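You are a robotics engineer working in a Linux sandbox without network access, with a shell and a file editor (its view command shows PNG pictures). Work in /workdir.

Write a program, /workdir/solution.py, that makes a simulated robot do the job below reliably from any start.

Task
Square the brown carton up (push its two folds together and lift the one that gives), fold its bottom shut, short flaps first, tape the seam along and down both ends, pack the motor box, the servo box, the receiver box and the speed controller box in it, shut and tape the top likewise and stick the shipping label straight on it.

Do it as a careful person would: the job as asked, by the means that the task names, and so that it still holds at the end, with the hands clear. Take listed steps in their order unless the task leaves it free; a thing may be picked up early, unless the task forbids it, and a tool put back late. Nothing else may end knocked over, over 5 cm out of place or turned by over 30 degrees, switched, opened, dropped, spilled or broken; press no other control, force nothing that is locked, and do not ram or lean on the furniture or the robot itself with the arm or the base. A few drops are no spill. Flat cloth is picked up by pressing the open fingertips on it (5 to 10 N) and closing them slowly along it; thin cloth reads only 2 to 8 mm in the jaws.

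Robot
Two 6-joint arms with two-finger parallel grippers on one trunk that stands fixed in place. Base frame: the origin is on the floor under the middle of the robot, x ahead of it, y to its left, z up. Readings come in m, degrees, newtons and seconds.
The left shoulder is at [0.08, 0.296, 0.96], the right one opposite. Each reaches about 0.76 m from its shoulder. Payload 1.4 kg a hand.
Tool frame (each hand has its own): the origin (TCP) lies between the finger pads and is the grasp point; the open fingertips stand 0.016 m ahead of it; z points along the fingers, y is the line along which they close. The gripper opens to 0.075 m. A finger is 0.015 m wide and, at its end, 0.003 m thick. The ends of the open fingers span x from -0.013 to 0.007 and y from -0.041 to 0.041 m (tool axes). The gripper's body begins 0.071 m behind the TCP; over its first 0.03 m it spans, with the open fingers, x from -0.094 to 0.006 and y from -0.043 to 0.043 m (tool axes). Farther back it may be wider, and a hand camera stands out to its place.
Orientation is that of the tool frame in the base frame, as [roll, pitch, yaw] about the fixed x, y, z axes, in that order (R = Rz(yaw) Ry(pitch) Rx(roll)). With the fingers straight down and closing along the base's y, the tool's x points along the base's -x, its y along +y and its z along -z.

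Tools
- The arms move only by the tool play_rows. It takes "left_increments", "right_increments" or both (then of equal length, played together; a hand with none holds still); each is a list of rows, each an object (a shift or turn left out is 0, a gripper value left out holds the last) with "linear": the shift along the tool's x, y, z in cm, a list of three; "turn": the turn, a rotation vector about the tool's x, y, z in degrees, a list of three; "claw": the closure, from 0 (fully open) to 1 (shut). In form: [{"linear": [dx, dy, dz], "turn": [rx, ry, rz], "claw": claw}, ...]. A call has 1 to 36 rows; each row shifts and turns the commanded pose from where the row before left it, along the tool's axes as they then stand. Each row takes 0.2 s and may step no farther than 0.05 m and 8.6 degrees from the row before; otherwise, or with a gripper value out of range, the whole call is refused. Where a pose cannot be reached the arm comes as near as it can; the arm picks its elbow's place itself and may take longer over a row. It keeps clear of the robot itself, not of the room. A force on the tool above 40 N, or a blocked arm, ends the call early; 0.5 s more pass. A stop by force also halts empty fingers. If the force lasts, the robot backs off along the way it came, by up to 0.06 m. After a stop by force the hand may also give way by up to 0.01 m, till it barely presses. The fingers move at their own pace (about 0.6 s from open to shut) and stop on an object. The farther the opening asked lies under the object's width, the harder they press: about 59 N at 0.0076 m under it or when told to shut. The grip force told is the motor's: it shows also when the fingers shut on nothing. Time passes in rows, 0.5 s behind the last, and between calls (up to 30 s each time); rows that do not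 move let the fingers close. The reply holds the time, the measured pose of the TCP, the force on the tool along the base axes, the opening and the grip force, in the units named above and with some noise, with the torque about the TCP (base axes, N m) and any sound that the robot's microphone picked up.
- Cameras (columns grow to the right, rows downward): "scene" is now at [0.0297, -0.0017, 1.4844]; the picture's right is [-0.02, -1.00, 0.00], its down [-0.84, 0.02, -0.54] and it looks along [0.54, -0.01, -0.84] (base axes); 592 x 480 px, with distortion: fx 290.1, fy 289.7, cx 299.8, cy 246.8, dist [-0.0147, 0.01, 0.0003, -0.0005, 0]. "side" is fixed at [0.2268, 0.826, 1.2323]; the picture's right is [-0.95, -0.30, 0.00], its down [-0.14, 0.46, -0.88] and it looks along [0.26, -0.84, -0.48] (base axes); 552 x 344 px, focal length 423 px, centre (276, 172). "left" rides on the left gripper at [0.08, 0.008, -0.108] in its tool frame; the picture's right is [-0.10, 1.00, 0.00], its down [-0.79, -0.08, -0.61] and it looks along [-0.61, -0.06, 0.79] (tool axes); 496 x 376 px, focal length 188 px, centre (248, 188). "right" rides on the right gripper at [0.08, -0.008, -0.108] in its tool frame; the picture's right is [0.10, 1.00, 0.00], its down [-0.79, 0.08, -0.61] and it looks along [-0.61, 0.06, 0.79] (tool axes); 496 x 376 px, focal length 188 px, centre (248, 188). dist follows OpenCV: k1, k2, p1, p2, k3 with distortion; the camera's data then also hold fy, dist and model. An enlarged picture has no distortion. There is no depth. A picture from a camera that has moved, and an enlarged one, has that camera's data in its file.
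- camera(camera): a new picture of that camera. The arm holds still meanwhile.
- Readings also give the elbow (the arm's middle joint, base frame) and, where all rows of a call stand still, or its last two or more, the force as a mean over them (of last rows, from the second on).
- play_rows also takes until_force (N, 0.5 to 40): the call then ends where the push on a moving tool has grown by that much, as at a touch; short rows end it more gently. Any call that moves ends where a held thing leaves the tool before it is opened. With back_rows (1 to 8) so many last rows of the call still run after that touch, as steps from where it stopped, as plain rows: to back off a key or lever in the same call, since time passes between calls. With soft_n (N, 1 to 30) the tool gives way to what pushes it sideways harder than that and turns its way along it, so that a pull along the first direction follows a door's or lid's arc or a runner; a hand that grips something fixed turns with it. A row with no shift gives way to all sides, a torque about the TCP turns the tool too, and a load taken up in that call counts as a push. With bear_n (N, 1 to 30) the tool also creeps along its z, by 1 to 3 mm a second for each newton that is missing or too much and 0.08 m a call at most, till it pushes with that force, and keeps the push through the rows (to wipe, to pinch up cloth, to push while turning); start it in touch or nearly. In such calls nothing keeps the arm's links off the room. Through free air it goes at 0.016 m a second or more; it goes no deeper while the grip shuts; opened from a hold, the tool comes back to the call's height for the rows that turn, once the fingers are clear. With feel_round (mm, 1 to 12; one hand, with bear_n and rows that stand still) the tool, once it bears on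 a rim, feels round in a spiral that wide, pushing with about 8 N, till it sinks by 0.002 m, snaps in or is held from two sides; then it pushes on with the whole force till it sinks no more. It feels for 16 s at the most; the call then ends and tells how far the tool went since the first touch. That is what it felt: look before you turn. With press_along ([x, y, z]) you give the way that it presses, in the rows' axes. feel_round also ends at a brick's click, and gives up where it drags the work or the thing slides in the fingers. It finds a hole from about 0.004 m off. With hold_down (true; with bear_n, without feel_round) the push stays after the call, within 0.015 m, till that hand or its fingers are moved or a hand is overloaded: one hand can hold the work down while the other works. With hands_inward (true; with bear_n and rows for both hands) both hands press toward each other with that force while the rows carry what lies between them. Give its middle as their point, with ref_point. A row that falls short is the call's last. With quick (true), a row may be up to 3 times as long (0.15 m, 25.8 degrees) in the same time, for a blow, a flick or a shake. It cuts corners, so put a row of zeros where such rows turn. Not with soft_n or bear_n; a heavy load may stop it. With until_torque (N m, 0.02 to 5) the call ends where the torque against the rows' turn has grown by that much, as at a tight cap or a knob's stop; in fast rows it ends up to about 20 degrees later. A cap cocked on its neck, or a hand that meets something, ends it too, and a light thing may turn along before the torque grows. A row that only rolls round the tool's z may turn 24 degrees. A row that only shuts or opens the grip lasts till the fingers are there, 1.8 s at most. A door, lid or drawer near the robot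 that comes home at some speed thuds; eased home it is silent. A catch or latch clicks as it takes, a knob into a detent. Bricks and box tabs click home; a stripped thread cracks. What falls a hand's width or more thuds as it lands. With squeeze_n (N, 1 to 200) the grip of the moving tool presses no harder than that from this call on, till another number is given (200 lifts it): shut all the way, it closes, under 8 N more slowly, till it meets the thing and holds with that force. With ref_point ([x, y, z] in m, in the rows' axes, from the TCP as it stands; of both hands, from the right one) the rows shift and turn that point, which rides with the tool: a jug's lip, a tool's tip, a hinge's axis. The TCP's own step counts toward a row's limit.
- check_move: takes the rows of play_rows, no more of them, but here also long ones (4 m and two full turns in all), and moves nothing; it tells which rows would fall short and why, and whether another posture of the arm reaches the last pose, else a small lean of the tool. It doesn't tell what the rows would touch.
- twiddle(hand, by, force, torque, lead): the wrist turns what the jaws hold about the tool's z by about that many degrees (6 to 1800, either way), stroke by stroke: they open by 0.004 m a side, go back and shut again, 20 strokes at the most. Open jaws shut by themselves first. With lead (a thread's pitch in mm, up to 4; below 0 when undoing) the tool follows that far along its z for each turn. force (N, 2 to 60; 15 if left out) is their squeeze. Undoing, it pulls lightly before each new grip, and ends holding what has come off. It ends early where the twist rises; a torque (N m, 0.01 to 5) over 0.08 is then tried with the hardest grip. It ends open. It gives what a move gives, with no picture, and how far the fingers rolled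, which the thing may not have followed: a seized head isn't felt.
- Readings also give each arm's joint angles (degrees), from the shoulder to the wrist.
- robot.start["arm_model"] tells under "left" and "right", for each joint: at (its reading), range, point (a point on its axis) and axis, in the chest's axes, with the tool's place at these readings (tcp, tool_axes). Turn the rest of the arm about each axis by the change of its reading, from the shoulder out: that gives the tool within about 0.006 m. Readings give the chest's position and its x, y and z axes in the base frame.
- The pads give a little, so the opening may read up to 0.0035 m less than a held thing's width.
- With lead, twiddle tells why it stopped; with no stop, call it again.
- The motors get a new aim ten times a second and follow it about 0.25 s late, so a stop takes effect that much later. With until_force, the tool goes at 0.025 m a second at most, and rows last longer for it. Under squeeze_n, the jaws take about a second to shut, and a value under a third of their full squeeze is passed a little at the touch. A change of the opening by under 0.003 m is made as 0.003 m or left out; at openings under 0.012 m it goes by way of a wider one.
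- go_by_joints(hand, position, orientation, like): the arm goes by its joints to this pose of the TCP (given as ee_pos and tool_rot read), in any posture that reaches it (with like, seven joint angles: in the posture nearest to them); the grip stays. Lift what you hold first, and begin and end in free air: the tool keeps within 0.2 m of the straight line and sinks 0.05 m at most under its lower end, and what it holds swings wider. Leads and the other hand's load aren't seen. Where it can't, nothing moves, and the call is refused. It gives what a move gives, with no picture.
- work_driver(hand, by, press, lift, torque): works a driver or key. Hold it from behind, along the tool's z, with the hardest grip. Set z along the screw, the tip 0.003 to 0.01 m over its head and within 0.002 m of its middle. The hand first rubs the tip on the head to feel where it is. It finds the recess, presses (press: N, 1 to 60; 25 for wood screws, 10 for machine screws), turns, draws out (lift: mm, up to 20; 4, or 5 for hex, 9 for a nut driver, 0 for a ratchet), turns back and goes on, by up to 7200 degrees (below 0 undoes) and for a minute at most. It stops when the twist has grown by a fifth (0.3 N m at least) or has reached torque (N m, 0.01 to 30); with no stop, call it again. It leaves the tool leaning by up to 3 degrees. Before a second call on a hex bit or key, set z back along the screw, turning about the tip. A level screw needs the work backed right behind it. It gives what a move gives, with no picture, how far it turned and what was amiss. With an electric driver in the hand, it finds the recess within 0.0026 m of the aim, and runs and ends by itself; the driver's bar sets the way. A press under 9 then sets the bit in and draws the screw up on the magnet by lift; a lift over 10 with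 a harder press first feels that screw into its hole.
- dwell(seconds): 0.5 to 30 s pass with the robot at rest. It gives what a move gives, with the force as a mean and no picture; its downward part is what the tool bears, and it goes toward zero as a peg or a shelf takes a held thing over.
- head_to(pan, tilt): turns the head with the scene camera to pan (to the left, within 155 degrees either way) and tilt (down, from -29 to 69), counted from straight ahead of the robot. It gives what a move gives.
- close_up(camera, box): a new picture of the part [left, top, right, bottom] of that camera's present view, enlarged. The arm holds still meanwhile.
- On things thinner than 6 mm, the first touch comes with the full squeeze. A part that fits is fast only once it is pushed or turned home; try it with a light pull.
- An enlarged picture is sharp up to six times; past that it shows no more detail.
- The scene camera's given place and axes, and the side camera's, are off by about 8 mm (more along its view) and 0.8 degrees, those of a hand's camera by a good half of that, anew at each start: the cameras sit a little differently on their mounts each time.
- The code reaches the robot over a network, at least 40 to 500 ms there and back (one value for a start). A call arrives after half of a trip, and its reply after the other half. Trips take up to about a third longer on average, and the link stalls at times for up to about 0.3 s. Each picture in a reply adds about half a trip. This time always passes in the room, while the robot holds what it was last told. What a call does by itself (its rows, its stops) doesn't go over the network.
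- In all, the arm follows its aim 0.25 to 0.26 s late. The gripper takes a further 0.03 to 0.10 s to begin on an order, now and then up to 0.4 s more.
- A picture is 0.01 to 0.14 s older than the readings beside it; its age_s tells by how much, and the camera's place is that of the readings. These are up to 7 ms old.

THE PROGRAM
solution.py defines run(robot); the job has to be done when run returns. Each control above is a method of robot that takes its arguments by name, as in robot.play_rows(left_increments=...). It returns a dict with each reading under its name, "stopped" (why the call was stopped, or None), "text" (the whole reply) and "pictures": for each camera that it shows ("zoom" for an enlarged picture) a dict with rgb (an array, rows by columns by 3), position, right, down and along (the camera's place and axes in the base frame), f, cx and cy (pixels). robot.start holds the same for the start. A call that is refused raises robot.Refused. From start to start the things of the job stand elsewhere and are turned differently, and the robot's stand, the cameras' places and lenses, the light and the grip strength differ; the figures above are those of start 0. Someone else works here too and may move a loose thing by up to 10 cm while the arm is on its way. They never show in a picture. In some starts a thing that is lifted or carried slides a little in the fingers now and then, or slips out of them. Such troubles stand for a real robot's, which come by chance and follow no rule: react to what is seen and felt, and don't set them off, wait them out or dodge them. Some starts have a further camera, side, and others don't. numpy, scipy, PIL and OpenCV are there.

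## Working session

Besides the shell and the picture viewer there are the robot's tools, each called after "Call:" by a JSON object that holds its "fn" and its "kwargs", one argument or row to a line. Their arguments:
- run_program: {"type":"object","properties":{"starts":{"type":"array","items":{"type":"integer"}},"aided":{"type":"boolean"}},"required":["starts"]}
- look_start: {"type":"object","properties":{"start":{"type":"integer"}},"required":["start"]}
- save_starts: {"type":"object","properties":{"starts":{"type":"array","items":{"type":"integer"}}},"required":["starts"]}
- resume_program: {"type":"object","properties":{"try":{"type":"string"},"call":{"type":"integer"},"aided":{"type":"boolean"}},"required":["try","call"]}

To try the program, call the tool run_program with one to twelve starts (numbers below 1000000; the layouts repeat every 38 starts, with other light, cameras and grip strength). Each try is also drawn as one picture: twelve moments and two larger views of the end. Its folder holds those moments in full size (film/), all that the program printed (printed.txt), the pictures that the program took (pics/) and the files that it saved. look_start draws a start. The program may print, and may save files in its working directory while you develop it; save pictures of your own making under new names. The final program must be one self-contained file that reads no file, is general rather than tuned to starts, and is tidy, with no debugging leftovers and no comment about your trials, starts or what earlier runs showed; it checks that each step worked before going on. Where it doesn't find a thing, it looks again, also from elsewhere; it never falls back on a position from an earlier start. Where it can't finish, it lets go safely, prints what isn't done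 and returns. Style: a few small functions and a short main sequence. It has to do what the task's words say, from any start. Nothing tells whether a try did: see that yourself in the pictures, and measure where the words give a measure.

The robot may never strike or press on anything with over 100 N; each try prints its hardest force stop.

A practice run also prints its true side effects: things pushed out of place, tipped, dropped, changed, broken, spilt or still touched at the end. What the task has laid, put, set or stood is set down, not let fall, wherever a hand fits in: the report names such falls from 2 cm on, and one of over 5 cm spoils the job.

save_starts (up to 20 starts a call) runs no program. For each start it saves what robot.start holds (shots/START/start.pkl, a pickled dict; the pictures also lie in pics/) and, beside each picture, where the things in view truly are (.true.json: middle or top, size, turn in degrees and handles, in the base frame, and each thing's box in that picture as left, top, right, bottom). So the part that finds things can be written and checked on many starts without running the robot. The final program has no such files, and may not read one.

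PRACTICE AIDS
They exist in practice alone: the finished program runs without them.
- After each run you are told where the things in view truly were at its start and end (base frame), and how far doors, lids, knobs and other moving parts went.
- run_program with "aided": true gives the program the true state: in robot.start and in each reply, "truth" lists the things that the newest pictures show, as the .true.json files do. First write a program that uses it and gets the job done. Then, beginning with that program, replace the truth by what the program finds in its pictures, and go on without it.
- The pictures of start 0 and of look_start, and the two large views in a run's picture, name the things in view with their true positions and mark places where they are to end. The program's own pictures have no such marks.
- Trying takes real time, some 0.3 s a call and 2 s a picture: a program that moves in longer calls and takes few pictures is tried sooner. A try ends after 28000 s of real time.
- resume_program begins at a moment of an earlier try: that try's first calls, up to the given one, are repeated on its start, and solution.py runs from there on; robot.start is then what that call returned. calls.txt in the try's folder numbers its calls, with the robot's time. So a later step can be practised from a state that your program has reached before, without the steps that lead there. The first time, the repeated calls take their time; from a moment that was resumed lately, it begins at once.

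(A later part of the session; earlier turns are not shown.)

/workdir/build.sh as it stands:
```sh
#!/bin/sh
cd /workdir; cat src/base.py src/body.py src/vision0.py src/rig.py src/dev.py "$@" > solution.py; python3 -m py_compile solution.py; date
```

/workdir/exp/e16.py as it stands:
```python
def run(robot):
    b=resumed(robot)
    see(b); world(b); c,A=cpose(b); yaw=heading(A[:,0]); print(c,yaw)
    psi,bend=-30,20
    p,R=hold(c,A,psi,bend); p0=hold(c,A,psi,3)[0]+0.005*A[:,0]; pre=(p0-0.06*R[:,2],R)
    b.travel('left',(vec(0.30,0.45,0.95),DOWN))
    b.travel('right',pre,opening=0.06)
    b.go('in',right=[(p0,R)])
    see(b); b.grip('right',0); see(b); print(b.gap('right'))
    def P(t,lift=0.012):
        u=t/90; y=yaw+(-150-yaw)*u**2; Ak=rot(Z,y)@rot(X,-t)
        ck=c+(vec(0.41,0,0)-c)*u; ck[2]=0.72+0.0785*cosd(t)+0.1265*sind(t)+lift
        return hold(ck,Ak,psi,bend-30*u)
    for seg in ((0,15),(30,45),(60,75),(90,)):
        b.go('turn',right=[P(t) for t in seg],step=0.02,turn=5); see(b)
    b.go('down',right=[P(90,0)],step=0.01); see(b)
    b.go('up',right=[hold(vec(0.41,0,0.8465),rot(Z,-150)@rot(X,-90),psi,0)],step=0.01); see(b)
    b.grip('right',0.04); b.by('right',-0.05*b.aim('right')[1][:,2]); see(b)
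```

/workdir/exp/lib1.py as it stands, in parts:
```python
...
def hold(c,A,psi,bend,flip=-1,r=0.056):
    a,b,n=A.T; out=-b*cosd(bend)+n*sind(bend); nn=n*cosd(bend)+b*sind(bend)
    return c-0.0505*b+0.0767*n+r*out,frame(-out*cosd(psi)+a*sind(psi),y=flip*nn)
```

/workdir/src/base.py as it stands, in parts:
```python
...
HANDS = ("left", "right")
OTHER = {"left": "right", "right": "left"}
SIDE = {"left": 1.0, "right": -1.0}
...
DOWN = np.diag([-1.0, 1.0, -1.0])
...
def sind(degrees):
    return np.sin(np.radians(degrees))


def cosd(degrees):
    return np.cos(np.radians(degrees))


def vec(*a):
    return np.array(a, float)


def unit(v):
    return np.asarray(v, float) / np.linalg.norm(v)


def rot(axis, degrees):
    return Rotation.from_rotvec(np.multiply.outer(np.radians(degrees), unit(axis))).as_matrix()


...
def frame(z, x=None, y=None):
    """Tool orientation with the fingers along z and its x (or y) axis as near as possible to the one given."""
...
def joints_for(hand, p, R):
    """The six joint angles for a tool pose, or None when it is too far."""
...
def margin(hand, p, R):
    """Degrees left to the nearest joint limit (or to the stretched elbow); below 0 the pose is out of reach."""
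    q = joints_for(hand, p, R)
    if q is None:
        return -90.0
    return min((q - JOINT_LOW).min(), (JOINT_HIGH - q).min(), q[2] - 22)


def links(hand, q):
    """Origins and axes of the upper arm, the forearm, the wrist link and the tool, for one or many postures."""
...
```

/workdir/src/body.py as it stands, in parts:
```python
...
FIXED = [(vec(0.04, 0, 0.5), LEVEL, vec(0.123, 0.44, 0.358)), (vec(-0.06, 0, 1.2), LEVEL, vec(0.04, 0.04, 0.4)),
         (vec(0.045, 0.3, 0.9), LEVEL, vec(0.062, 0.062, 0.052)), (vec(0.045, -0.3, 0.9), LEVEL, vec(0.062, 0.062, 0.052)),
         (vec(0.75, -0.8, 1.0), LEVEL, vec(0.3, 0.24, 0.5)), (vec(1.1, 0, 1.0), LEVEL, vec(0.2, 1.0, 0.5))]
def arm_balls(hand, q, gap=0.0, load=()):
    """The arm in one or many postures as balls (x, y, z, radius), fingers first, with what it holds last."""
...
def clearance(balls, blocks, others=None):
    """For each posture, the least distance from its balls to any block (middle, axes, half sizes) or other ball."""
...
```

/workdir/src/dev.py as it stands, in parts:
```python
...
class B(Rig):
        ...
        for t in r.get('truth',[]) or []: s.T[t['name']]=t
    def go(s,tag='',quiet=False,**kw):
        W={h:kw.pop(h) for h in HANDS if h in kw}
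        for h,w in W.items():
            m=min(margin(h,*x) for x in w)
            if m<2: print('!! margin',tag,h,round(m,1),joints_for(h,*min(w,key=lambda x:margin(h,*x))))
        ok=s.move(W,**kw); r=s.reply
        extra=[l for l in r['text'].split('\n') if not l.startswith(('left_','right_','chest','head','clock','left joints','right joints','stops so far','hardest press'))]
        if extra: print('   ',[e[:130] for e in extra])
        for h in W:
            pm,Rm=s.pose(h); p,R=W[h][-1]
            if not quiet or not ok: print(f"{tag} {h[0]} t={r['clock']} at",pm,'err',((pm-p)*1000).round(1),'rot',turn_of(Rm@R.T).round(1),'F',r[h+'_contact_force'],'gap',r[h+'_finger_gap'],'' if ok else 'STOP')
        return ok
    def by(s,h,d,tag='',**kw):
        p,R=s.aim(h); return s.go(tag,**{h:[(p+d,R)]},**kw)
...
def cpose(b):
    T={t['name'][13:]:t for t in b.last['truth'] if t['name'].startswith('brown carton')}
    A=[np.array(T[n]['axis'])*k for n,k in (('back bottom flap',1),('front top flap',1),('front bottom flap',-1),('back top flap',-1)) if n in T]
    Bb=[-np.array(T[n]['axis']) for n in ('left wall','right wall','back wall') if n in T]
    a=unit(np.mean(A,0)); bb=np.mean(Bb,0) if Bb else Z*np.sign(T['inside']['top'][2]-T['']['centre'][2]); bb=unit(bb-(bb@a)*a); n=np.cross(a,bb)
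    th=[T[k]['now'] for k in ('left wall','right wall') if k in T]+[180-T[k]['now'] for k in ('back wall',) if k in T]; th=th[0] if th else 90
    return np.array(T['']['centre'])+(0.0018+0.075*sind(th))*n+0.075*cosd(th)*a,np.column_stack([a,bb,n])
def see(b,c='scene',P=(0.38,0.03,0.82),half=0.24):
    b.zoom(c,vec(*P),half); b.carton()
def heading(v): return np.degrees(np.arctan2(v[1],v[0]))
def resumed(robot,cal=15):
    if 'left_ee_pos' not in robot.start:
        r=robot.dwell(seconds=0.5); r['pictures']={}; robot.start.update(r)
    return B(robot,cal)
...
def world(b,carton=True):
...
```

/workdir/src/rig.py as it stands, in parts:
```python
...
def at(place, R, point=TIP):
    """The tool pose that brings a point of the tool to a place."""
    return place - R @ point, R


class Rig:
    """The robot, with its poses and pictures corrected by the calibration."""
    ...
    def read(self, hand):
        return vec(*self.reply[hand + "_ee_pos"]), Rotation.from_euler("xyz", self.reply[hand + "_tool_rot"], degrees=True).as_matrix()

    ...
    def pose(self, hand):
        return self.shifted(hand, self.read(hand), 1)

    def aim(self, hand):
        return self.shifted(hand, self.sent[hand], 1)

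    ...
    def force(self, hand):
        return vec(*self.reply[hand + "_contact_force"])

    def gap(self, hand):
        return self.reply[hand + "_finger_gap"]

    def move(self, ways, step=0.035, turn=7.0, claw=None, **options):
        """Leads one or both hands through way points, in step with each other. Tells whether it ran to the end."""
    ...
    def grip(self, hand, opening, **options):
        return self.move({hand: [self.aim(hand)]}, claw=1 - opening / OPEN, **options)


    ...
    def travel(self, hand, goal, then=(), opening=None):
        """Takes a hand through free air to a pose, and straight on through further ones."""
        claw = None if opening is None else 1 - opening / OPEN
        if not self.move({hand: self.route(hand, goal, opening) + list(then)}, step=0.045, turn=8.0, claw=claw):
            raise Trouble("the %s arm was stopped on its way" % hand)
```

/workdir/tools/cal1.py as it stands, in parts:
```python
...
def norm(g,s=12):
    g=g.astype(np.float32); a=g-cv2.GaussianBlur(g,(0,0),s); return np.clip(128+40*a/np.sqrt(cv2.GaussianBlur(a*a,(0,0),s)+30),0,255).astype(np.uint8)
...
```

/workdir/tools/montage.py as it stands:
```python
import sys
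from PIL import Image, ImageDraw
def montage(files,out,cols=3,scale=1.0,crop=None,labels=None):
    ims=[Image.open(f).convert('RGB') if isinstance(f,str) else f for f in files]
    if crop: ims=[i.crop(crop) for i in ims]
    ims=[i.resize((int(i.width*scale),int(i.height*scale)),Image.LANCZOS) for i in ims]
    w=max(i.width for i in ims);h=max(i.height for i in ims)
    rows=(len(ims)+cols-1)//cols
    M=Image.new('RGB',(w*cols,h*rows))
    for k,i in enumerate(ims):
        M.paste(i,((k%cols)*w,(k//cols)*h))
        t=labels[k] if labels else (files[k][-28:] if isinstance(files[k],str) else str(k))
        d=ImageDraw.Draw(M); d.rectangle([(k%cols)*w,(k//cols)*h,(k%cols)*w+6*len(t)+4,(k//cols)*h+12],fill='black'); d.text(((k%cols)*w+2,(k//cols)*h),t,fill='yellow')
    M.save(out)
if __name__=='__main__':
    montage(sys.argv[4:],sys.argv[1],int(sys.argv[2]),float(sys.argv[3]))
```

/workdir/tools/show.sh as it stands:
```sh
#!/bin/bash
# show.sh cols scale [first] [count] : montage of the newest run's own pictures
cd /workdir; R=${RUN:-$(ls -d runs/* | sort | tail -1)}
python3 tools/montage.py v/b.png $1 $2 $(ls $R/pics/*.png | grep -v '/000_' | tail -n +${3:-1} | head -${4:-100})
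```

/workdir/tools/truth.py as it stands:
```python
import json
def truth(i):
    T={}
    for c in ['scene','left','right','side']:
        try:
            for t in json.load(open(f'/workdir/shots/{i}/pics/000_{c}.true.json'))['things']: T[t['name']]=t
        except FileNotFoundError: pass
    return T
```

```bash
cd /workdir && python3 - <<'E'
s=open('src/dev.py').read()
s=s.replace('''    def go(s,tag''','''    def move(s,ways,*a,**kw):
        ok=Rig.move(s,ways,*a,**kw); r=s.reply
        extra=[l for l in r['text'].split('\\n') if not l.startswith(('left_','right_','chest','head','clock','left joints','right joints','stops so far','hardest press'))]
        if extra: print('   ',[e[:170] for e in extra])
        if not ok: print('    STOP',r['stopped'],[(h,s.pose(h)[0],joints_for(h,*s.pose(h)).round(0),s.force(h)) for h in ways])
        return ok
    def go(s,tag''')
s=s.replace('''        extra=[l for l in r['text'].split('\\n') if not l.startswith(('left_','right_','chest','head','clock','left joints','right joints','stops so far','hardest press'))]
        if extra: print('   ',[e[:130] for e in extra])
''','')
open('src/dev.py','w').write(s)
E
./build.sh exp/lib1.py exp/e16.py
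```

```text
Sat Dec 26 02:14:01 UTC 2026
```

View /workdir/runs/029_start15/film.png

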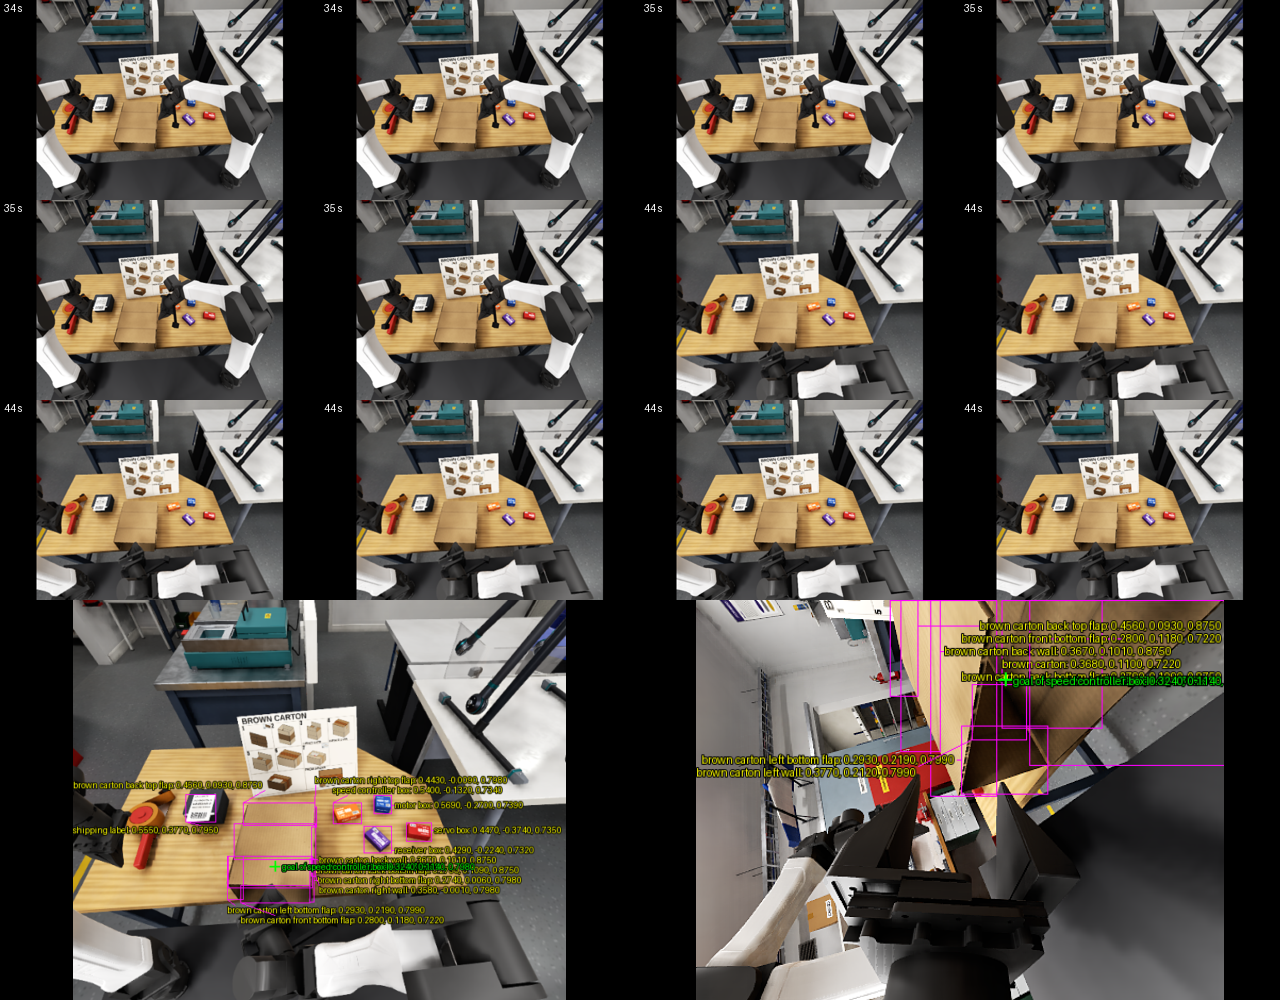

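```bash
cd /workdir && python3 - <<'E'
exec(open('/workdir/tools/common.py').read())
exec(open('exp/lib1.py').read())
c=vec(0.3676,0.1053,0.7987);A=rot(Z,-95)
p,R=hold(c,A,-30,20); p0=hold(c,A,-30,3)[0]+0.005*A[:,0]; pre=(p0-0.06*R[:,2],R)
q=joints_for('right',*pre); print(q,pre[0]); B=arm_balls('right',q,0.06)
print([clearance(B,[f]) for f in FIXED]); print(links('right',q)[2][0])
E
```

```text
[ 91.535   26.6697 129.2815 -29.7127 149.9301 -47.2997] [0.2099 0.084  0.8961]
[array([0.0087]), array([0.0271]), array([0.1034]), array([0.1321]), array([0.4895]), array([0.6658])]
[0.0505 0.0527 0.9529]
```

```bash
cd /workdir && sed -i 's/psi,bend=-30,20/psi,bend=-30,28/; s/p0-0.06\*R/p0-0.05*R/; s/bend-30\*u/bend-38*u/' exp/e16.py && ./build.sh exp/lib1.py exp/e16.py
```

```text
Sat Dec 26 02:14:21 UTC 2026
```

Call:
{"fn": "resume_program", "kwargs": {
  "try": "runs/015_start15",
  "call": 15,
  "aided": true
}}

```text
start 15: the program ran to its end; ended at 63 s after 23 calls; force stops 0; side effects: none; picture: runs/030_start15/film.png
truly, at the start (base frame, m): brown carton middle [0.373, 0.127, 0.722], turned -94.0 degrees; motor box middle [0.569, -0.27, 0.739], turned -101.0 degrees; brown carton inside top [0.328, 0.13, 0.798], turned -94.0 degrees; servo box middle [0.447, -0.374, 0.735], turned 75.0 degrees; receiver box middle [0.429, -0.224, 0.732], turned 34.0 degrees; speed controller box middle [0.54, -0.132, 0.734], turned -75.0 degrees; shipping label middle [0.555, 0.377, 0.795], turned -91.0 degrees; brown carton left wall middle [0.375, 0.157, 0.728], turned to 2.0 degrees (shut 90.0, open 0.0); brown carton left bottom flap middle [0.29, 0.162, 0.728], turned to 0.0 degrees (shut 90.0, open 0.0); brown carton front bottom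 flap middle [0.284, 0.133, 0.722], turned to 0.0 degrees (shut 90.0, open 0.0); brown carton left top flap middle [0.46, 0.152, 0.728], turned to 0.0 degrees (shut 90.0, open 0.0); brown carton front top flap middle [0.462, 0.122, 0.722], turned to 0.0 degrees (shut 90.0, open 0.0); brown carton back wall middle [0.364, -0.022, 0.731], turned to 178.0 degrees (shut 90.0, open 0.0); brown carton back bottom flap middle [0.275, -0.017, 0.731], turned to 0.0 degrees (shut 90.0, open 0.0); brown carton back top flap middle [0.452, -0.028, 0.731], turned to 0.0 degrees (shut 90.0, open 0.0); brown carton right wall middle [0.362, -0.053, 0.724], turned to 2.0 degrees (shut 90.0, open 0.0)
truly, at the end (base frame, m): brown carton middle [0.413, 0.078, 0.846], turned -150.0 degrees; motor box middle [0.569, -0.27, 0.739], turned -101.0 degrees; brown carton inside top [0.451, 0.012, 0.891], turned -150.0 degrees; servo box middle [0.447, -0.374, 0.735], turned 75.0 degrees; receiver box middle [0.429, -0.224, 0.732], turned 34.0 degrees; speed controller box middle [0.54, -0.132, 0.734], turned -75.0 degrees; shipping label middle [0.555, 0.377, 0.795], turned -91.0 degrees; brown carton back bottom flap middle [0.45, -0.069, 0.935], turned to 1.7 degrees (shut 90.0, open 0.0); brown carton right bottom flap middle [0.339, -0.049, 0.931], turned to -0.4 degrees (shut 90.0, open 0.0); brown carton back wall middle [0.451, -0.07, 0.846], turned to 106.1 degrees (shut 90.0, open 0.0); brown carton front bottom flap middle [0.413, 0.078, 0.935], turned to 0.4 degrees (shut 90.0, open 0.0); brown carton right wall middle [0.339, -0.049, 0.846], turned to 73.9 degrees (shut 90.0, open 0.0); brown carton left bottom flap middle [0.525, 0.057, 0.931], turned to -0.0 degrees (shut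 90.0, open 0.0); brown carton left wall middle [0.525, 0.057, 0.846], turned to 73.9 degrees (shut 90.0, open 0.0); brown carton back top flap middle [0.451, -0.07, 0.758], turned to -0.0 degrees (shut 90.0, open 0.0); brown carton right top flap middle [0.339, -0.049, 0.762], turned to -0.0 degrees (shut 90.0, open 0.0)
truly, parts that move: brown carton left wall turns from 90 (shut) to 0 (open) degrees: 2 at the start, 2 to 86.4 on the way, 73.9 at the end; brown carton left bottom flap turns from 90 (shut) to 0 (open) degrees: 0 at the start, 0 to 0 on the way, -0 at the end; brown carton front bottom flap turns from 90 (shut) to 0 (open) degrees: 0 at the start, 0 to 0.4 on the way, 0.4 at the end; brown carton left top flap turns from 90 (shut) to 0 (open) degrees: 0 at the start, 0 to 1.2 on the way, 1.2 at the end; brown carton front top flap turns from 90 (shut) to 0 (open) degrees: 0 at the start, 0 to 0.1 on the way, 0.1 at the end; brown carton back wall turns from 90 (shut) to 0 (open) degrees: 178 at the start, 93.6 to 178 on the way, 106.1 at the end; brown carton back bottom flap turns from 90 (shut) to 0 (open) degrees: 0 at the start, -20.8 to 10.9 on the way, 1.7 at the end; brown carton back top flap turns from 90 (shut) to 0 (open) degrees: 0 at the start, 0 to 0 on the way, -0 at the end
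   carton ([0.368, 0.11, 0.722], -95.0, 0) {'left wall': 86.4, 'right wall': 86.4}
[0.3676 0.1053 0.7987] -95.14276455788425
in r t=43.9 at [0.2627 0.1082 0.8777] err [ 1.6 -1.6 -0.6] rot [-0.  -0.5 -0.2] F [-0.2, 0.9, 0.6] gap 0.0601 
   carton ([0.368, 0.11, 0.722], -95.0, 0) {'left wall': 86.4, 'right wall': 86.4}
   carton ([0.373, 0.11, 0.722], -97.0, 0) {'back B': -20.8, 'left wall': 84.4, 'right wall': 84.4}
0.003
turn r t=48.4 at [0.3036 0.0953 0.9627] err [ 2.3 -1.   1.5] rot [-0.2 -1.3 -0.2] F [0.8, 2.3, -1.9] gap 0.0027 
   carton ([0.342, 0.115, 0.765], -98.0, 22) {'back B': -13.1, 'left wall': 80.8, 'right wall': 80.8}
turn r t=50.9 at [0.374  0.0564 1.0096] err [-1.1 -0.9 -2.7] rot [-0.8 -0.   0.1] F [-3.9, -7.2, -4.1] gap 0.0026 
   carton ([0.343, 0.093, 0.816], -109.0, 46) {'back B': -7.9, 'left wall': 79.5, 'right wall': 79.5}
turn r t=53.6 at [ 0.438  -0.0115  0.9997] err [3.7 0.5 3.5] rot [-0.6 -1.4  0.4] F [-5.0, -7.0, -1.8] gap 0.0026 
   carton ([0.387, 0.079, 0.834], -133.0, 66) {'back B': -4.0, 'left wall': 77.8, 'right wall': 77.8}
turn r t=55.7 at [ 0.447  -0.06    0.9684] err [ 3.5 -2.   4.3] rot [-0.7 -1.1  0.2] F [5.3, 2.8, 4.3] gap 0.0027 
   carton ([0.414, 0.075, 0.846], -150.0, 86) {'back B': 6.8, 'left wall': 74.1, 'right wall': 74.1}
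down r t=57.4 at [ 0.4468 -0.0604  0.9575] err [ 3.4 -2.4  5.4] rot [-0.8 -1.1  0.2] F [0.7, -1.2, 4.0] gap 0.0026 
   carton ([0.413, 0.078, 0.846], -150.0, 90) {'back B': 10.9, 'left wall': 74.0, 'right wall': 74.0}
up r t=59.2 at [ 0.4515 -0.0685  0.9584] err [ 3.1 -2.1  5.4] rot [-1.2 -1.5  0.4] F [2.8, 0.4, 7.9] gap 0.0026 
   carton ([0.413, 0.078, 0.846], -150.0, 90) {'back B': 1.8, 'left wall': 73.9, 'right wall': 73.9}
 r t=62.5 at [ 0.4284 -0.0784  0.9974] err [1.7 0.6 1.1] rot [-0.4 -0.3  0.4] F [0.1, -0.1, -2.7] gap 0.0396 
   carton ([0.413, 0.078, 0.846], -150.0, 90) {'back B': 1.7, 'left wall': 73.9, 'right wall': 73.9}
```

```bash
cd /workdir && tail -2 runs/030_start15/calls.txt; cat > tools/k7.py <<'E'
exec(open('/workdir/tools/common.py').read())
import itertools
def dist(A,B): return (np.linalg.norm(A[:,None,:3]-B[None,:,:3],axis=2)-A[:,None,3]-B[None,:,3]).min()
def pose(hinge,inw,phi,lean,roll,r=0.055):
    tip=hinge+r*(sind(phi)*inw+cosd(phi)*Z)+0.005*(-cosd(phi)*inw+sind(phi)*Z)
    z=-Z*cosd(lean)+inw*sind(lean)
    return at(tip,rot(z,roll)@frame(z,x=inw))
for cx,cy in ((0.41,0.0),(0.38,0.03),(0.44,0.03)):
 for top in (0.897,0.828):
  for name,d,half in (('short',rot(Z,30)@X,0.105),('long',rot(Z,120)@X,0.077)):
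    c=vec(cx,cy,top); phis=(0,45,90,140) if name=='short' else (0,45,90)
    best={}
    for h in HANDS:
        s=SIDE[h]; L=[]
        for lean,roll in itertools.product((10,20,30,40,50),range(-180,180,45)):
            P=[pose(c+s*half*d,-s*d,f,lean,roll) for f in phis]; m=min(margin(h,*p) for p in P)
            if m>8: L.append((lean,roll,round(m),[arm_balls(h,joints_for(h,*p))[0] for p in P]))
        best[h]=L
    out=[]
    for l,r in itertools.product(best['left'],best['right']):
        k=min(dist(a[14:],b[14:]) for a,b in zip(l[3],r[3]))
        if k>0.03: out.append((max(l[0],r[0]),l[:3],r[:3],round(k,3)))
    print(cx,cy,top,name,[o[1:] for o in sorted(out,key=lambda o:(o[0],-min(o[1][2],o[2][2],30)-o[3]*200))[:4]])
E
python3 tools/k7.py
```

```text
37 62.5 s play_rows
38 62.9 s close_up
0.41 0.0 0.897 short []
0.41 0.0 0.897 long []
0.41 0.0 0.828 short []
0.41 0.0 0.828 long [((30, 90, 56), (30, 0, 9), np.float64(0.047)), ((30, 45, 11), (30, 0, 9), np.float64(0.039)), ((40, 90, 46), (30, 0, 9), np.float64(0.064)), ((40, 45, 10), (30, 0, 9), np.float64(0.056))]
0.38 0.03 0.897 short []
0.38 0.03 0.897 long []
0.38 0.03 0.828 short []
0.38 0.03 0.828 long [((20, 90, 51), (20, -45, 12), np.float64(0.042)), ((20, 45, 13), (20, -90, 8), np.float64(0.042)), ((30, 90, 47), (30, -45, 11), np.float64(0.077)), ((30, 90, 47), (30, 0, 17), np.float64(0.047))]
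0.44 0.03 0.897 short []
0.44 0.03 0.897 long []
0.44 0.03 0.828 short []
0.44 0.03 0.828 long []
```

```bash
cd /workdir && cat > tools/k7.py <<'E'
exec(open('/workdir/tools/common.py').read())
import itertools
def dist(A,B): return (cdist(A[:,:3],B[:,:3])-A[:,None,3]-B[None,:,3]).min()
def tipat(hinge,inw,phi,r=0.055): return hinge+r*(sind(phi)*inw+cosd(phi)*Z)+0.006*(-cosd(phi)*inw+sind(phi)*Z)
def flap(hinge,inw,phi,w):
    u=sind(phi)*inw+cosd(phi)*Z; t=np.cross(Z,inw); return hinge+0.038*u,np.column_stack([u,t,np.cross(u,t)]),vec(0.038,w,0.002)
def orient(az,tilt,roll):
    lean=rot(Z,az)@X; return rot(np.cross(Z,lean),tilt)@rot(Z,roll)@DOWN
def cands(h,c,d,half,w,phis,extra,shift=0):
    L=[]; inw=-d; hinge=c+half*d; t=np.cross(Z,inw)
    for az,tilt,roll in itertools.product(range(-180,180,30),(10,20,30,40,50),range(-180,180,30)):
        R=orient(az,tilt,roll); P=[at(tipat(hinge,inw,f)+shift*t,R) for f in phis]; m=min(margin(h,*p) for p in P)
        if m<8: continue
        Bs=arm_balls(h,np.array([joints_for(h,*p) for p in P]))
        k=min(min(clearance(B[2:14],[flap(hinge,inw,f,w)])+0.012,clearance(B[14:],[flap(hinge,inw,f,w)]),clearance(B,extra+FIXED)) for B,f in zip(Bs,phis))
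        if k>0.006: L.append(((az,tilt,roll),round(m),round(k*1000),Bs[:,14:]))
    return L
if __name__=='__main__':
 for sig,(cx,cy),top in itertools.product((30,45,60),((0.40,0.0),(0.38,0.05)),(0.897,0.828)):
  s=rot(Z,sig)@X; n=np.cross(Z,s); c=vec(cx,cy,top)
  for name,d,half,w,phis,extra in (('short',s,0.105,0.07,(0,45,90,130),[flap(c+k*0.077*n,-k*n,0,0.105) for k in (1,-1)]),('long',n,0.077,0.105,(0,45,90),[])):
    C={h:cands(h,c,SIDE[h]*d,half,w,phis,extra,0 if name=='short' else 0.04) for h in HANDS}
    sc=lambda l:min(l[1],25)/25+min(l[2],15)/15
    out=[]
    for l,r in itertools.product(*[sorted(C[h],key=sc)[-40:] for h in HANDS]):
        k=min(dist(a,b) for a,b in zip(l[3],r[3]))
        if k>0.02: out.append((sc(l)+sc(r)+min(k,0.06)/0.04,l[:3],r[:3],round(k*1000)))
    print(sig,cx,cy,top,name,len(C['left']),len(C['right']),[o[1:] for o in sorted(out)[-2:]])
E
python3 tools/k7.py
```

```text
30 0.4 0.0 0.897 short 3 30 []
30 0.4 0.0 0.897 long 140 85 [(((150, 50, 60), 28, 19), ((-90, 50, 60), 37, 19), 92), (((150, 50, 60), 28, 19), ((-90, 50, 90), 39, 19), 70)]
30 0.4 0.0 0.828 short 7 30 [(((90, 20, -60), 11, 6), ((-150, 40, 30), 38, 12), 67), (((90, 20, -120), 24, 7), ((-120, 40, 120), 31, 9), 47)]
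30 0.4 0.0 0.828 long 171 128 [(((150, 50, 60), 26, 19), ((-90, 50, 60), 40, 19), 92), (((150, 50, 60), 26, 19), ((-90, 50, 90), 40, 19), 70)]
30 0.38 0.05 0.897 short 5 27 [(((90, 20, -120), 13, 7), ((-120, 50, 90), 38, 7), 42), (((90, 20, -120), 13, 7), ((-120, 40, 120), 45, 9), 47)]
30 0.38 0.05 0.897 long 145 95 [(((150, 50, 60), 30, 19), ((-90, 50, 90), 44, 19), 70), (((150, 50, 60), 30, 19), ((-90, 50, 120), 34, 20), 65)]
30 0.38 0.05 0.828 short 12 25 [(((90, 20, -60), 21, 6), ((-120, 40, 90), 40, 11), 71), (((90, 20, -30), 19, 7), ((-150, 30, 30), 56, 16), 54)]
30 0.38 0.05 0.828 long 170 132 [(((150, 50, 0), 26, 19), ((-90, 50, 90), 44, 19), 96), (((150, 50, 0), 26, 19), ((-90, 50, 120), 34, 20), 95)]
45 0.4 0.0 0.897 short 10 30 [(((90, 50, -30), 26, 7), ((-150, 30, 30), 48, 15), 92), (((90, 50, -30), 26, 7), ((-120, 30, 60), 46, 15), 104)]
45 0.4 0.0 0.897 long 166 72 [(((150, 50, 60), 27, 19), ((-90, 50, 60), 35, 16), 114), (((150, 50, 60), 27, 19), ((-90, 50, 90), 37, 16), 90)]
45 0.4 0.0 0.828 short 20 30 [(((90, 40, -60), 35, 9), ((-150, 30, 30), 48, 15), 64), (((90, 40, -60), 35, 9), ((-120, 30, 60), 49, 15), 61)]
45 0.4 0.0 0.828 long 182 104 [(((150, 50, 30), 27, 20), ((-90, 50, 60), 40, 16), 117), (((150, 50, 30), 27, 20), ((-90, 50, 90), 40, 16), 112)]
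45 0.38 0.05 0.897 short 15 30 [(((90, 40, -60), 20, 9), ((-150, 30, 30), 46, 15), 64), (((90, 40, -60), 20, 9), ((-120, 30, 60), 48, 15), 61)]
45 0.38 0.05 0.897 long 164 76 [(((150, 50, 60), 27, 19), ((-90, 50, 90), 43, 16), 90), (((150, 50, 60), 27, 19), ((-90, 50, 120), 33, 16), 81)]
45 0.38 0.05 0.828 short 25 29 [(((90, 40, -60), 34, 9), ((-150, 30, 30), 54, 15), 64), (((90, 40, -60), 34, 9), ((-120, 30, 60), 53, 15), 61)]
45 0.38 0.05 0.828 long 180 115 [(((150, 40, 60), 25, 19), ((-90, 50, 90), 43, 16), 71), (((150, 40, 60), 25, 19), ((-90, 50, 120), 33, 16), 66)]
60 0.4 0.0 0.897 short 20 28 [(((90, 40, -30), 22, 9), ((-120, 30, 60), 45, 16), 91), (((90, 40, -60), 23, 11), ((-120, 30, 60), 45, 16), 65)]
60 0.4 0.0 0.897 long 184 56 [(((150, 50, 60), 27, 19), ((-90, 50, -30), 34, 17), 111), (((150, 50, 60), 27, 19), ((-90, 50, 0), 32, 16), 132)]
60 0.4 0.0 0.828 short 29 28 [(((90, 20, 30), 26, 14), ((-90, 40, 120), 27, 11), 61), (((90, 40, -60), 38, 11), ((-120, 30, 60), 52, 16), 65)]
60 0.4 0.0 0.828 long 184 76 [(((150, 50, 0), 28, 22), ((-90, 50, -30), 39, 17), 147), (((150, 50, 0), 28, 22), ((-90, 50, 0), 39, 16), 145)]
60 0.38 0.05 0.897 short 23 29 [(((90, 50, -60), 24, 7), ((-120, 30, 60), 47, 16), 84), (((90, 40, -60), 21, 11), ((-120, 30, 60), 47, 16), 65)]
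60 0.38 0.05 0.897 long 179 60 [(((150, 50, 30), 29, 20), ((-90, 50, -30), 41, 17), 151), (((150, 50, 30), 29, 20), ((-90, 50, 0), 41, 16), 152)]
60 0.38 0.05 0.828 short 35 30 [(((90, 20, 30), 29, 14), ((-90, 40, 120), 39, 11), 61), (((90, 40, -60), 36, 11), ((-120, 30, 60), 54, 16), 65)]
60 0.38 0.05 0.828 long 179 80 [(((150, 40, 30), 27, 19), ((-90, 50, -30), 41, 17), 136), (((150, 40, 30), 27, 19), ((-90, 50, 0), 41, 16), 140)]
```

```bash
cd /workdir && cat >> exp/lib1.py <<'E'
def orient(az,tilt,roll):
    lean=rot(Z,az)@X; return rot(np.cross(Z,lean),tilt)@rot(Z,roll)@DOWN
def tipat(hinge,inw,phi,r=0.055,off=0.006): return hinge+r*(sind(phi)*inw+cosd(phi)*Z)+off*(-cosd(phi)*inw+sind(phi)*Z)
def cnow(b):
    T={t['name'][13:]:t for t in b.last['truth'] if t['name'].startswith('brown carton')}
    c,A=cpose(b); th=[T[k]['now'] for k in ('left wall','right wall') if k in T]+[180-T[k]['now'] for k in ('back wall',) if k in T]
    return c,A,(th[0] if th else 90)
def stand_up(b,goal,gyaw,psi=-30,bend=28):
    see(b); world(b); c,A=cpose(b); yaw=heading(A[:,0])
    p,R=hold(c,A,psi,bend); p0=hold(c,A,psi,3)[0]+0.005*A[:,0]; pre=(p0-0.05*R[:,2],R)
    b.travel('left',(vec(0.30,0.45,0.95),DOWN))
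    b.travel('right',pre,[(p0,R)],opening=0.06); b.grip('right',0)
    def P(t,lift=0.012,bd=None):
        u=t/90; y=yaw+(gyaw-yaw)*u**2; Ak=rot(Z,y)@rot(X,-t)
        ck=c+(goal-c)*u; ck[2]=0.72+0.0785*cosd(t)+0.1265*sind(t)+lift
        return hold(ck,Ak,psi,bend-(bend+10)*u if bd is None else bd)
    b.go('turn',right=[P(t) for t in range(0,91,15)]+[P(90,-0.002),P(90,-0.003,0)],step=0.02,turn=5)
    b.grip('right',0.04); b.by('right',-0.05*b.aim('right')[1][:,2]); see(b); world(b)
E
cat > exp/e17.py <<'E'
def run(robot):
    b=resumed(robot)
    stand_up(b,vec(0.39,0.03,0)-0.02*(rot(Z,-135)@X)*-1,-135)
    c,A,th=cnow(b); print(c,th); a,_,n=A.T; top=vec(*c[:2],0.8935)
    w=a*cosd(th)+n*sind(th); nn=unit(np.cross(w,Z)); nn*=np.sign(nn@a)
    H={'left':(top-0.105*a,nn,orient(90,40,-60)),'right':(top+0.105*a,-nn,orient(-120,30,60))}
    def P(h,phi,off=0.006,dz=0): hinge,inw,R=H[h]; return at(tipat(hinge,inw,phi,off=off)+dz*Z,R)
    for h in ('right','left'): b.travel(h,P(h,0,0.035,0.02),opening=0)
    for seg in ((0,15,30,45),(60,75,90),(110,130)):
        b.go('fold',**{h:[P(h,f) for f in seg] for h in HANDS},step=0.012); see(b)
    b.go('back',**{h:[P(h,f,0.012) for f in (110,90,70,50)]+[P(h,40,0.03,0.04)] for h in HANDS},step=0.02); see(b)
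    robot.dwell(seconds=15); see(b)
E
sed -i 's/vec(0.39,0.03,0)-0.02\*(rot(Z,-135)@X)\*-1/vec(0.39,0.03,0)+0.02*(rot(Z,-135)@X)/' exp/e17.py; ./build.sh exp/lib1.py exp/e17.py
```

```text
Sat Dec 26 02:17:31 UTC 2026
```

Call:
{"fn": "resume_program", "kwargs": {
  "try": "runs/015_start15",
  "call": 15,
  "aided": true
}}

```text
start 15: the program ran to its end; ended at 87 s after 21 calls; force stops 1, the hardest at 40 N; side effects: spares carton right bottom is still touched; spares carton front bottom is still touched; picture: runs/031_start15/film.png
truly, at the start (base frame, m): brown carton middle [0.373, 0.127, 0.722], turned -94.0 degrees; motor box middle [0.569, -0.27, 0.739], turned -101.0 degrees; brown carton inside top [0.328, 0.13, 0.798], turned -94.0 degrees; servo box middle [0.447, -0.374, 0.735], turned 75.0 degrees; receiver box middle [0.429, -0.224, 0.732], turned 34.0 degrees; speed controller box middle [0.54, -0.132, 0.734], turned -75.0 degrees; shipping label middle [0.555, 0.377, 0.795], turned -91.0 degrees; brown carton left wall middle [0.375, 0.157, 0.728], turned to 2.0 degrees (shut 90.0, open 0.0); brown carton left bottom flap middle [0.29, 0.162, 0.728], turned to 0.0 degrees (shut 90.0, open 0.0); brown carton front bottom flap middle [0.284, 0.133, 0.722], turned to 0.0 degrees (shut 90.0, open 0.0); brown carton left top flap middle [0.46, 0.152, 0.728], turned to 0.0 degrees (shut 90.0, open 0.0); brown carton front top flap middle [0.462, 0.122, 0.722], turned to 0.0 degrees (shut 90.0, open 0.0); brown carton back wall middle [0.364, -0.022, 0.731], turned to 178.0 degrees (shut 90.0, open 0.0); brown carton back bottom flap middle [0.275, -0.017, 0.731], turned to 0.0 degrees (shut 90.0, open 0.0); brown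 carton back top flap middle [0.452, -0.028, 0.731], turned to 0.0 degrees (shut 90.0, open 0.0); brown carton right wall middle [0.362, -0.053, 0.724], turned to 2.0 degrees (shut 90.0, open 0.0)
truly, at the end (base frame, m): brown carton middle [0.324, 0.02, 0.9], turned -108.0 degrees; motor box middle [0.569, -0.27, 0.739], turned -101.0 degrees; brown carton inside top [0.408, 0.0, 0.92], turned -108.0 degrees; servo box middle [0.447, -0.374, 0.735], turned 75.0 degrees; receiver box middle [0.429, -0.224, 0.732], turned 34.0 degrees; shipping label middle [0.555, 0.377, 0.795], turned -91.0 degrees; brown carton left bottom flap middle [0.436, 0.074, 0.938], turned to 5.4 degrees (shut 90.0, open 0.0); brown carton right bottom flap middle [0.376, -0.114, 0.999], turned to 6.1 degrees (shut 90.0, open 0.0); brown carton front bottom flap middle [0.342, 0.042, 0.982], turned to -23.0 degrees (shut 90.0, open 0.0); brown carton right wall middle [0.343, -0.132, 0.923], turned to 63.7 degrees (shut 90.0, open 0.0); brown carton back bottom flap middle [0.46, -0.076, 0.963], turned to -2.0 degrees (shut 90.0, open 0.0); brown carton left wall middle [0.408, 0.061, 0.859], turned to 63.7 degrees (shut 90.0, open 0.0); brown carton back wall middle [0.427, -0.092, 0.882], turned to 116.3 degrees (shut 90.0, open 0.0); brown carton right top flap middle [0.312, -0.148, 0.845], turned to -0.9 degrees (shut 90.0, open 0.0); brown carton front top flap middle [0.289, 0.005, 0.82], turned to -5.3 degrees (shut 90.0, open 0.0); brown carton back top flap middle [0.395, -0.108, 0.8], turned to -0.3 degrees (shut 90.0, open 0.0)
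truly, parts that move: brown carton left wall turns from 90 (shut) to 0 (open) degrees: 2 at the start, 2 to 86.4 on the way, 63.7 at the end; brown carton left bottom flap turns from 90 (shut) to 0 (open) degrees: 0 at the start, 0 to 15.5 on the way, 5.4 at the end; brown carton front bottom flap turns from 90 (shut) to 0 (open) degrees: 0 at the start, -23.8 to 0.4 on the way, -23 at the end; brown carton left top flap turns from 90 (shut) to 0 (open) degrees: 0 at the start, -1.3 to 1.2 on the way, 0.2 at the end; brown carton front top flap turns from 90 (shut) to 0 (open) degrees: 0 at the start, -17.6 to 1.9 on the way, -5.3 at the end; brown carton back wall turns from 90 (shut) to 0 (open) degrees: 178 at the start, 93.6 to 178 on the way, 116.3 at the end; brown carton back bottom flap turns from 90 (shut) to 0 (open) degrees: 0 at the start, -20.8 to 2.1 on the way, -2 at the end; brown carton back top flap turns from 90 (shut) to 0 (open) degrees: 0 at the start, -0.3 to 0.6 on the way, -0.3 at the end
rr [ 1.6  1.8 -1. ] rot [-0.5 -0.4  0. ] F [-0.2, 0.7, -2.1] gap 0.0396 
   carton ([0.365, 0.095, 0.846], -135.0, 90) {'back B': 1.7, 'left wall': 71.4, 'right wall': 71.4}
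[0.3996 0.0265 0.846 ] 71.4
fold l t=61.7 at [0.4521 0.1033 0.946 ] err [10.8  5.6 -1.2] rot [ 0.7 -3.   0.2] F [9.1, 2.6, 3.8] gap 0.0 
fold r t=61.7 at [ 0.3442 -0.0474  0.9474] err [-6.9 -5.9 -1.5] rot [-1.5  1.3 -0.1] F [-6.3, -4.2, 3.1] gap 0.0 
   carton ([0.374, 0.063, 0.846], -109.0, 90) {'back B': -7.3, 'front B': -3.4, 'left B': 7.6, 'left wall': 48.4, 'right B': 13.3, 'right wall': 48.4}
fold l t=64.2 at [0.4341 0.0919 0.9143] err [11.   3.2  4.2] rot [ 0.1 -3.   0.7] F [-2.4, 6.1, 9.1] gap 0.0 
fold r t=64.2 at [ 0.3724 -0.0283  0.9216] err [3.1 4.1 9.8] rot [ 1.1 -1.6  0.8] F [-3.5, -3.3, 14.2] gap 0.0 
   carton ([0.382, 0.074, 0.846], -99.0, 90) {'back B': -12.8, 'front B': -15.9, 'front T': -1.6, 'left B': 13.5, 'left wall': 23.6, 'right B': 14.4, 'right wall': 23.6}
    ['stopped in row 4 (left hand): the force on the tool passed its limit at 40 N (the readings are from after the stop); the commanded pose is now the measured one']
    STOP stopped in row 4 (left hand): the force on the tool passed its limit at 40 N (the readings are from after the stop); the commanded pose is now the measured one [('left', array([0.4498, 0.0869, 0.8995]), array([ 17.,  29.,  92.,  38.,  50., -35.]), array([-3.3,  2.7, -1. ])), ('right', array([ 0.3933, -0.0225,  0.9116]), array([ 39.,  14., 111.,  18.,  82., -21.]), array([-7.4, -7.9, 12.7]))]
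fold l t=66.7 at [0.4498 0.0869 0.8995] err [18.6 -5.7 26.2] rot [-4.1 -4.3  1.6] F [-3.3, 2.7, -1.0] gap 0.0 STOP
fold r t=66.7 at [ 0.3933 -0.0225  0.9116] err [32.  13.9 36.5] rot [ 3.7 -9.5  0.3] F [-7.4, -7.9, 12.7] gap 0.0 STOP
   carton ([0.402, 0.076, 0.844], -95.0, 87) {'back B': -12.4, 'front B': -21.9, 'front T': -17.6, 'left B': 15.3, 'left wall': 15.0, 'right B': 13.0, 'right wall': 15.0}
back l t=69.9 at [0.4574 0.1083 1.0033] err [-3.9  0.7 -2.2] rot [0.1 1.7 0.1] F [-9.6, 0.8, -4.2] gap 0.0 
back r t=69.9 at [ 0.3267 -0.0541  0.9976] err [-4.4 -2.7 -9.6] rot [-1.9  2.9 -0.1] F [1.3, 0.2, -4.7] gap 0.0 
   carton ([0.33, 0.029, 0.908], -108.0, 105) {'back B': -2.1, 'front B': -23.8, 'front T': -5.3, 'left B': 5.5, 'left wall': 59.2, 'right B': 8.0, 'right wall': 59.2}
   carton ([0.324, 0.02, 0.9], -108.0, 106) {'back B': -2.0, 'front B': -23.0, 'front T': -5.3, 'left B': 5.4, 'left wall': 63.7, 'right B': 6.1, 'right wall': 63.7}
```

```bash
cd /workdir && tools/show.sh 3 0.8 3
```

```text
(no output)
```

View /workdir/v/b.png

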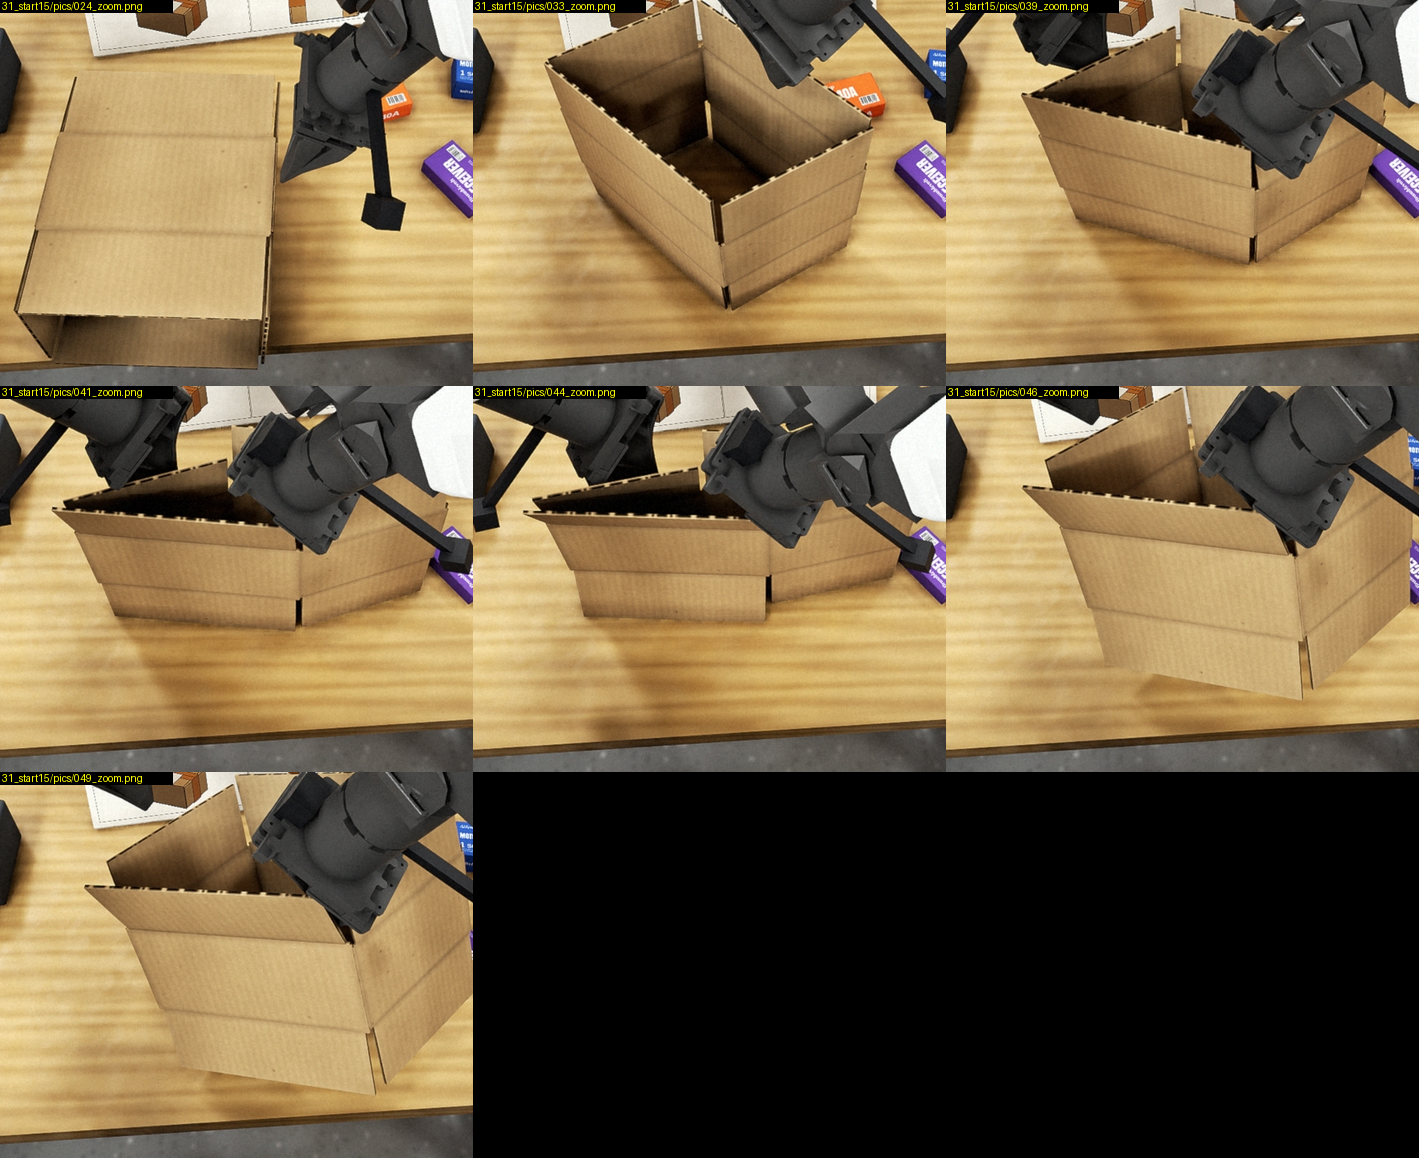

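```bash
cd /workdir && cat >> exp/lib1.py <<'E'
import itertools
def flapb(hinge,inw,phi,w):
    u=sind(phi)*inw+cosd(phi)*Z; t=np.cross(Z,inw); return hinge+0.038*u,np.column_stack([u,t,np.cross(u,t)]),vec(0.038,w,0.002)
def pick_fold(b,h,hinge,inw,shift,phis,extra,w=0.07):
    o=OTHER[h]; ob=arm_balls(o,joints_for(o,*b.pose(o)),b.gap(o))[0]; t=np.cross(Z,inw); L=[]
    for az,tilt,roll in itertools.product(range(-180,180,30),(10,20,30,40,50),range(-180,180,30)):
        R=orient(az,tilt,roll); P=[at(tipat(hinge,inw,f)+shift,R) for f in phis]; m=min(margin(h,*p) for p in P)
        if m<5: continue
        Bs=arm_balls(h,np.array([joints_for(h,*p) for p in P]))
        k=min(min(clearance(B[2:14],[flapb(hinge,inw,f,w)])+0.012,clearance(B[14:],[flapb(hinge,inw,f,w)]),clearance(B,extra+FIXED)) for B,f in zip(Bs,phis))
        k2=clearance(Bs,[],ob).min()
        L.append((min(m/25,k/0.015,k2/0.05),(az,tilt,roll),round(m),round(k*1000),round(k2*1000)))
    L.sort(); print('pick',L[-3:]); return orient(*L[-1][1])
E
python3 - <<'E'
s=open('/workdir/exp/lib1.py').read()
s=s.replace("    b.grip('right',0.04); b.by('right',-0.05*b.aim('right')[1][:,2]); see(b); world(b)\n","    see(b); world(b)\n")
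open('/workdir/exp/lib1.py','w').write(s)
E
cat > exp/e18.py <<'E'
def run(robot):
    b=resumed(robot)
    stand_up(b,vec(0.40,0.03,0),-135)
    c,A,th=cnow(b); print(c,th); a,_,n=A.T
    back=vec(*(c+0.075*(a*cosd(th)+n*sind(th)))[:2],0.8935); top=back-0.075*n
    hinge=top-0.105*a
    R=pick_fold(b,'left',hinge,a,0.015*n,(0,45,90,125),[flapb(top+k*0.077*n,-k*n,0,0.105) for k in (1,-1)])
    def P(phi,off=0.006,dz=0): return at(tipat(hinge,a,phi,off=off)+dz*Z+0.015*n,R)
    b.travel('left',P(0,0.05,0.02),opening=0)
    for seg in ((0,15,30),(45,60),(75,90),(110,130)):
        b.go('fold',left=[P(f) for f in seg],step=0.012); see(b)
    b.go('back',left=[P(f,0.012) for f in (110,90,70,50)]+[P(40,0.03,0.04)],step=0.02); see(b)
    robot.dwell(seconds=15); see(b)
E
./build.sh exp/lib1.py exp/e18.py
```

```text
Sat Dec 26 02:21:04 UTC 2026
```

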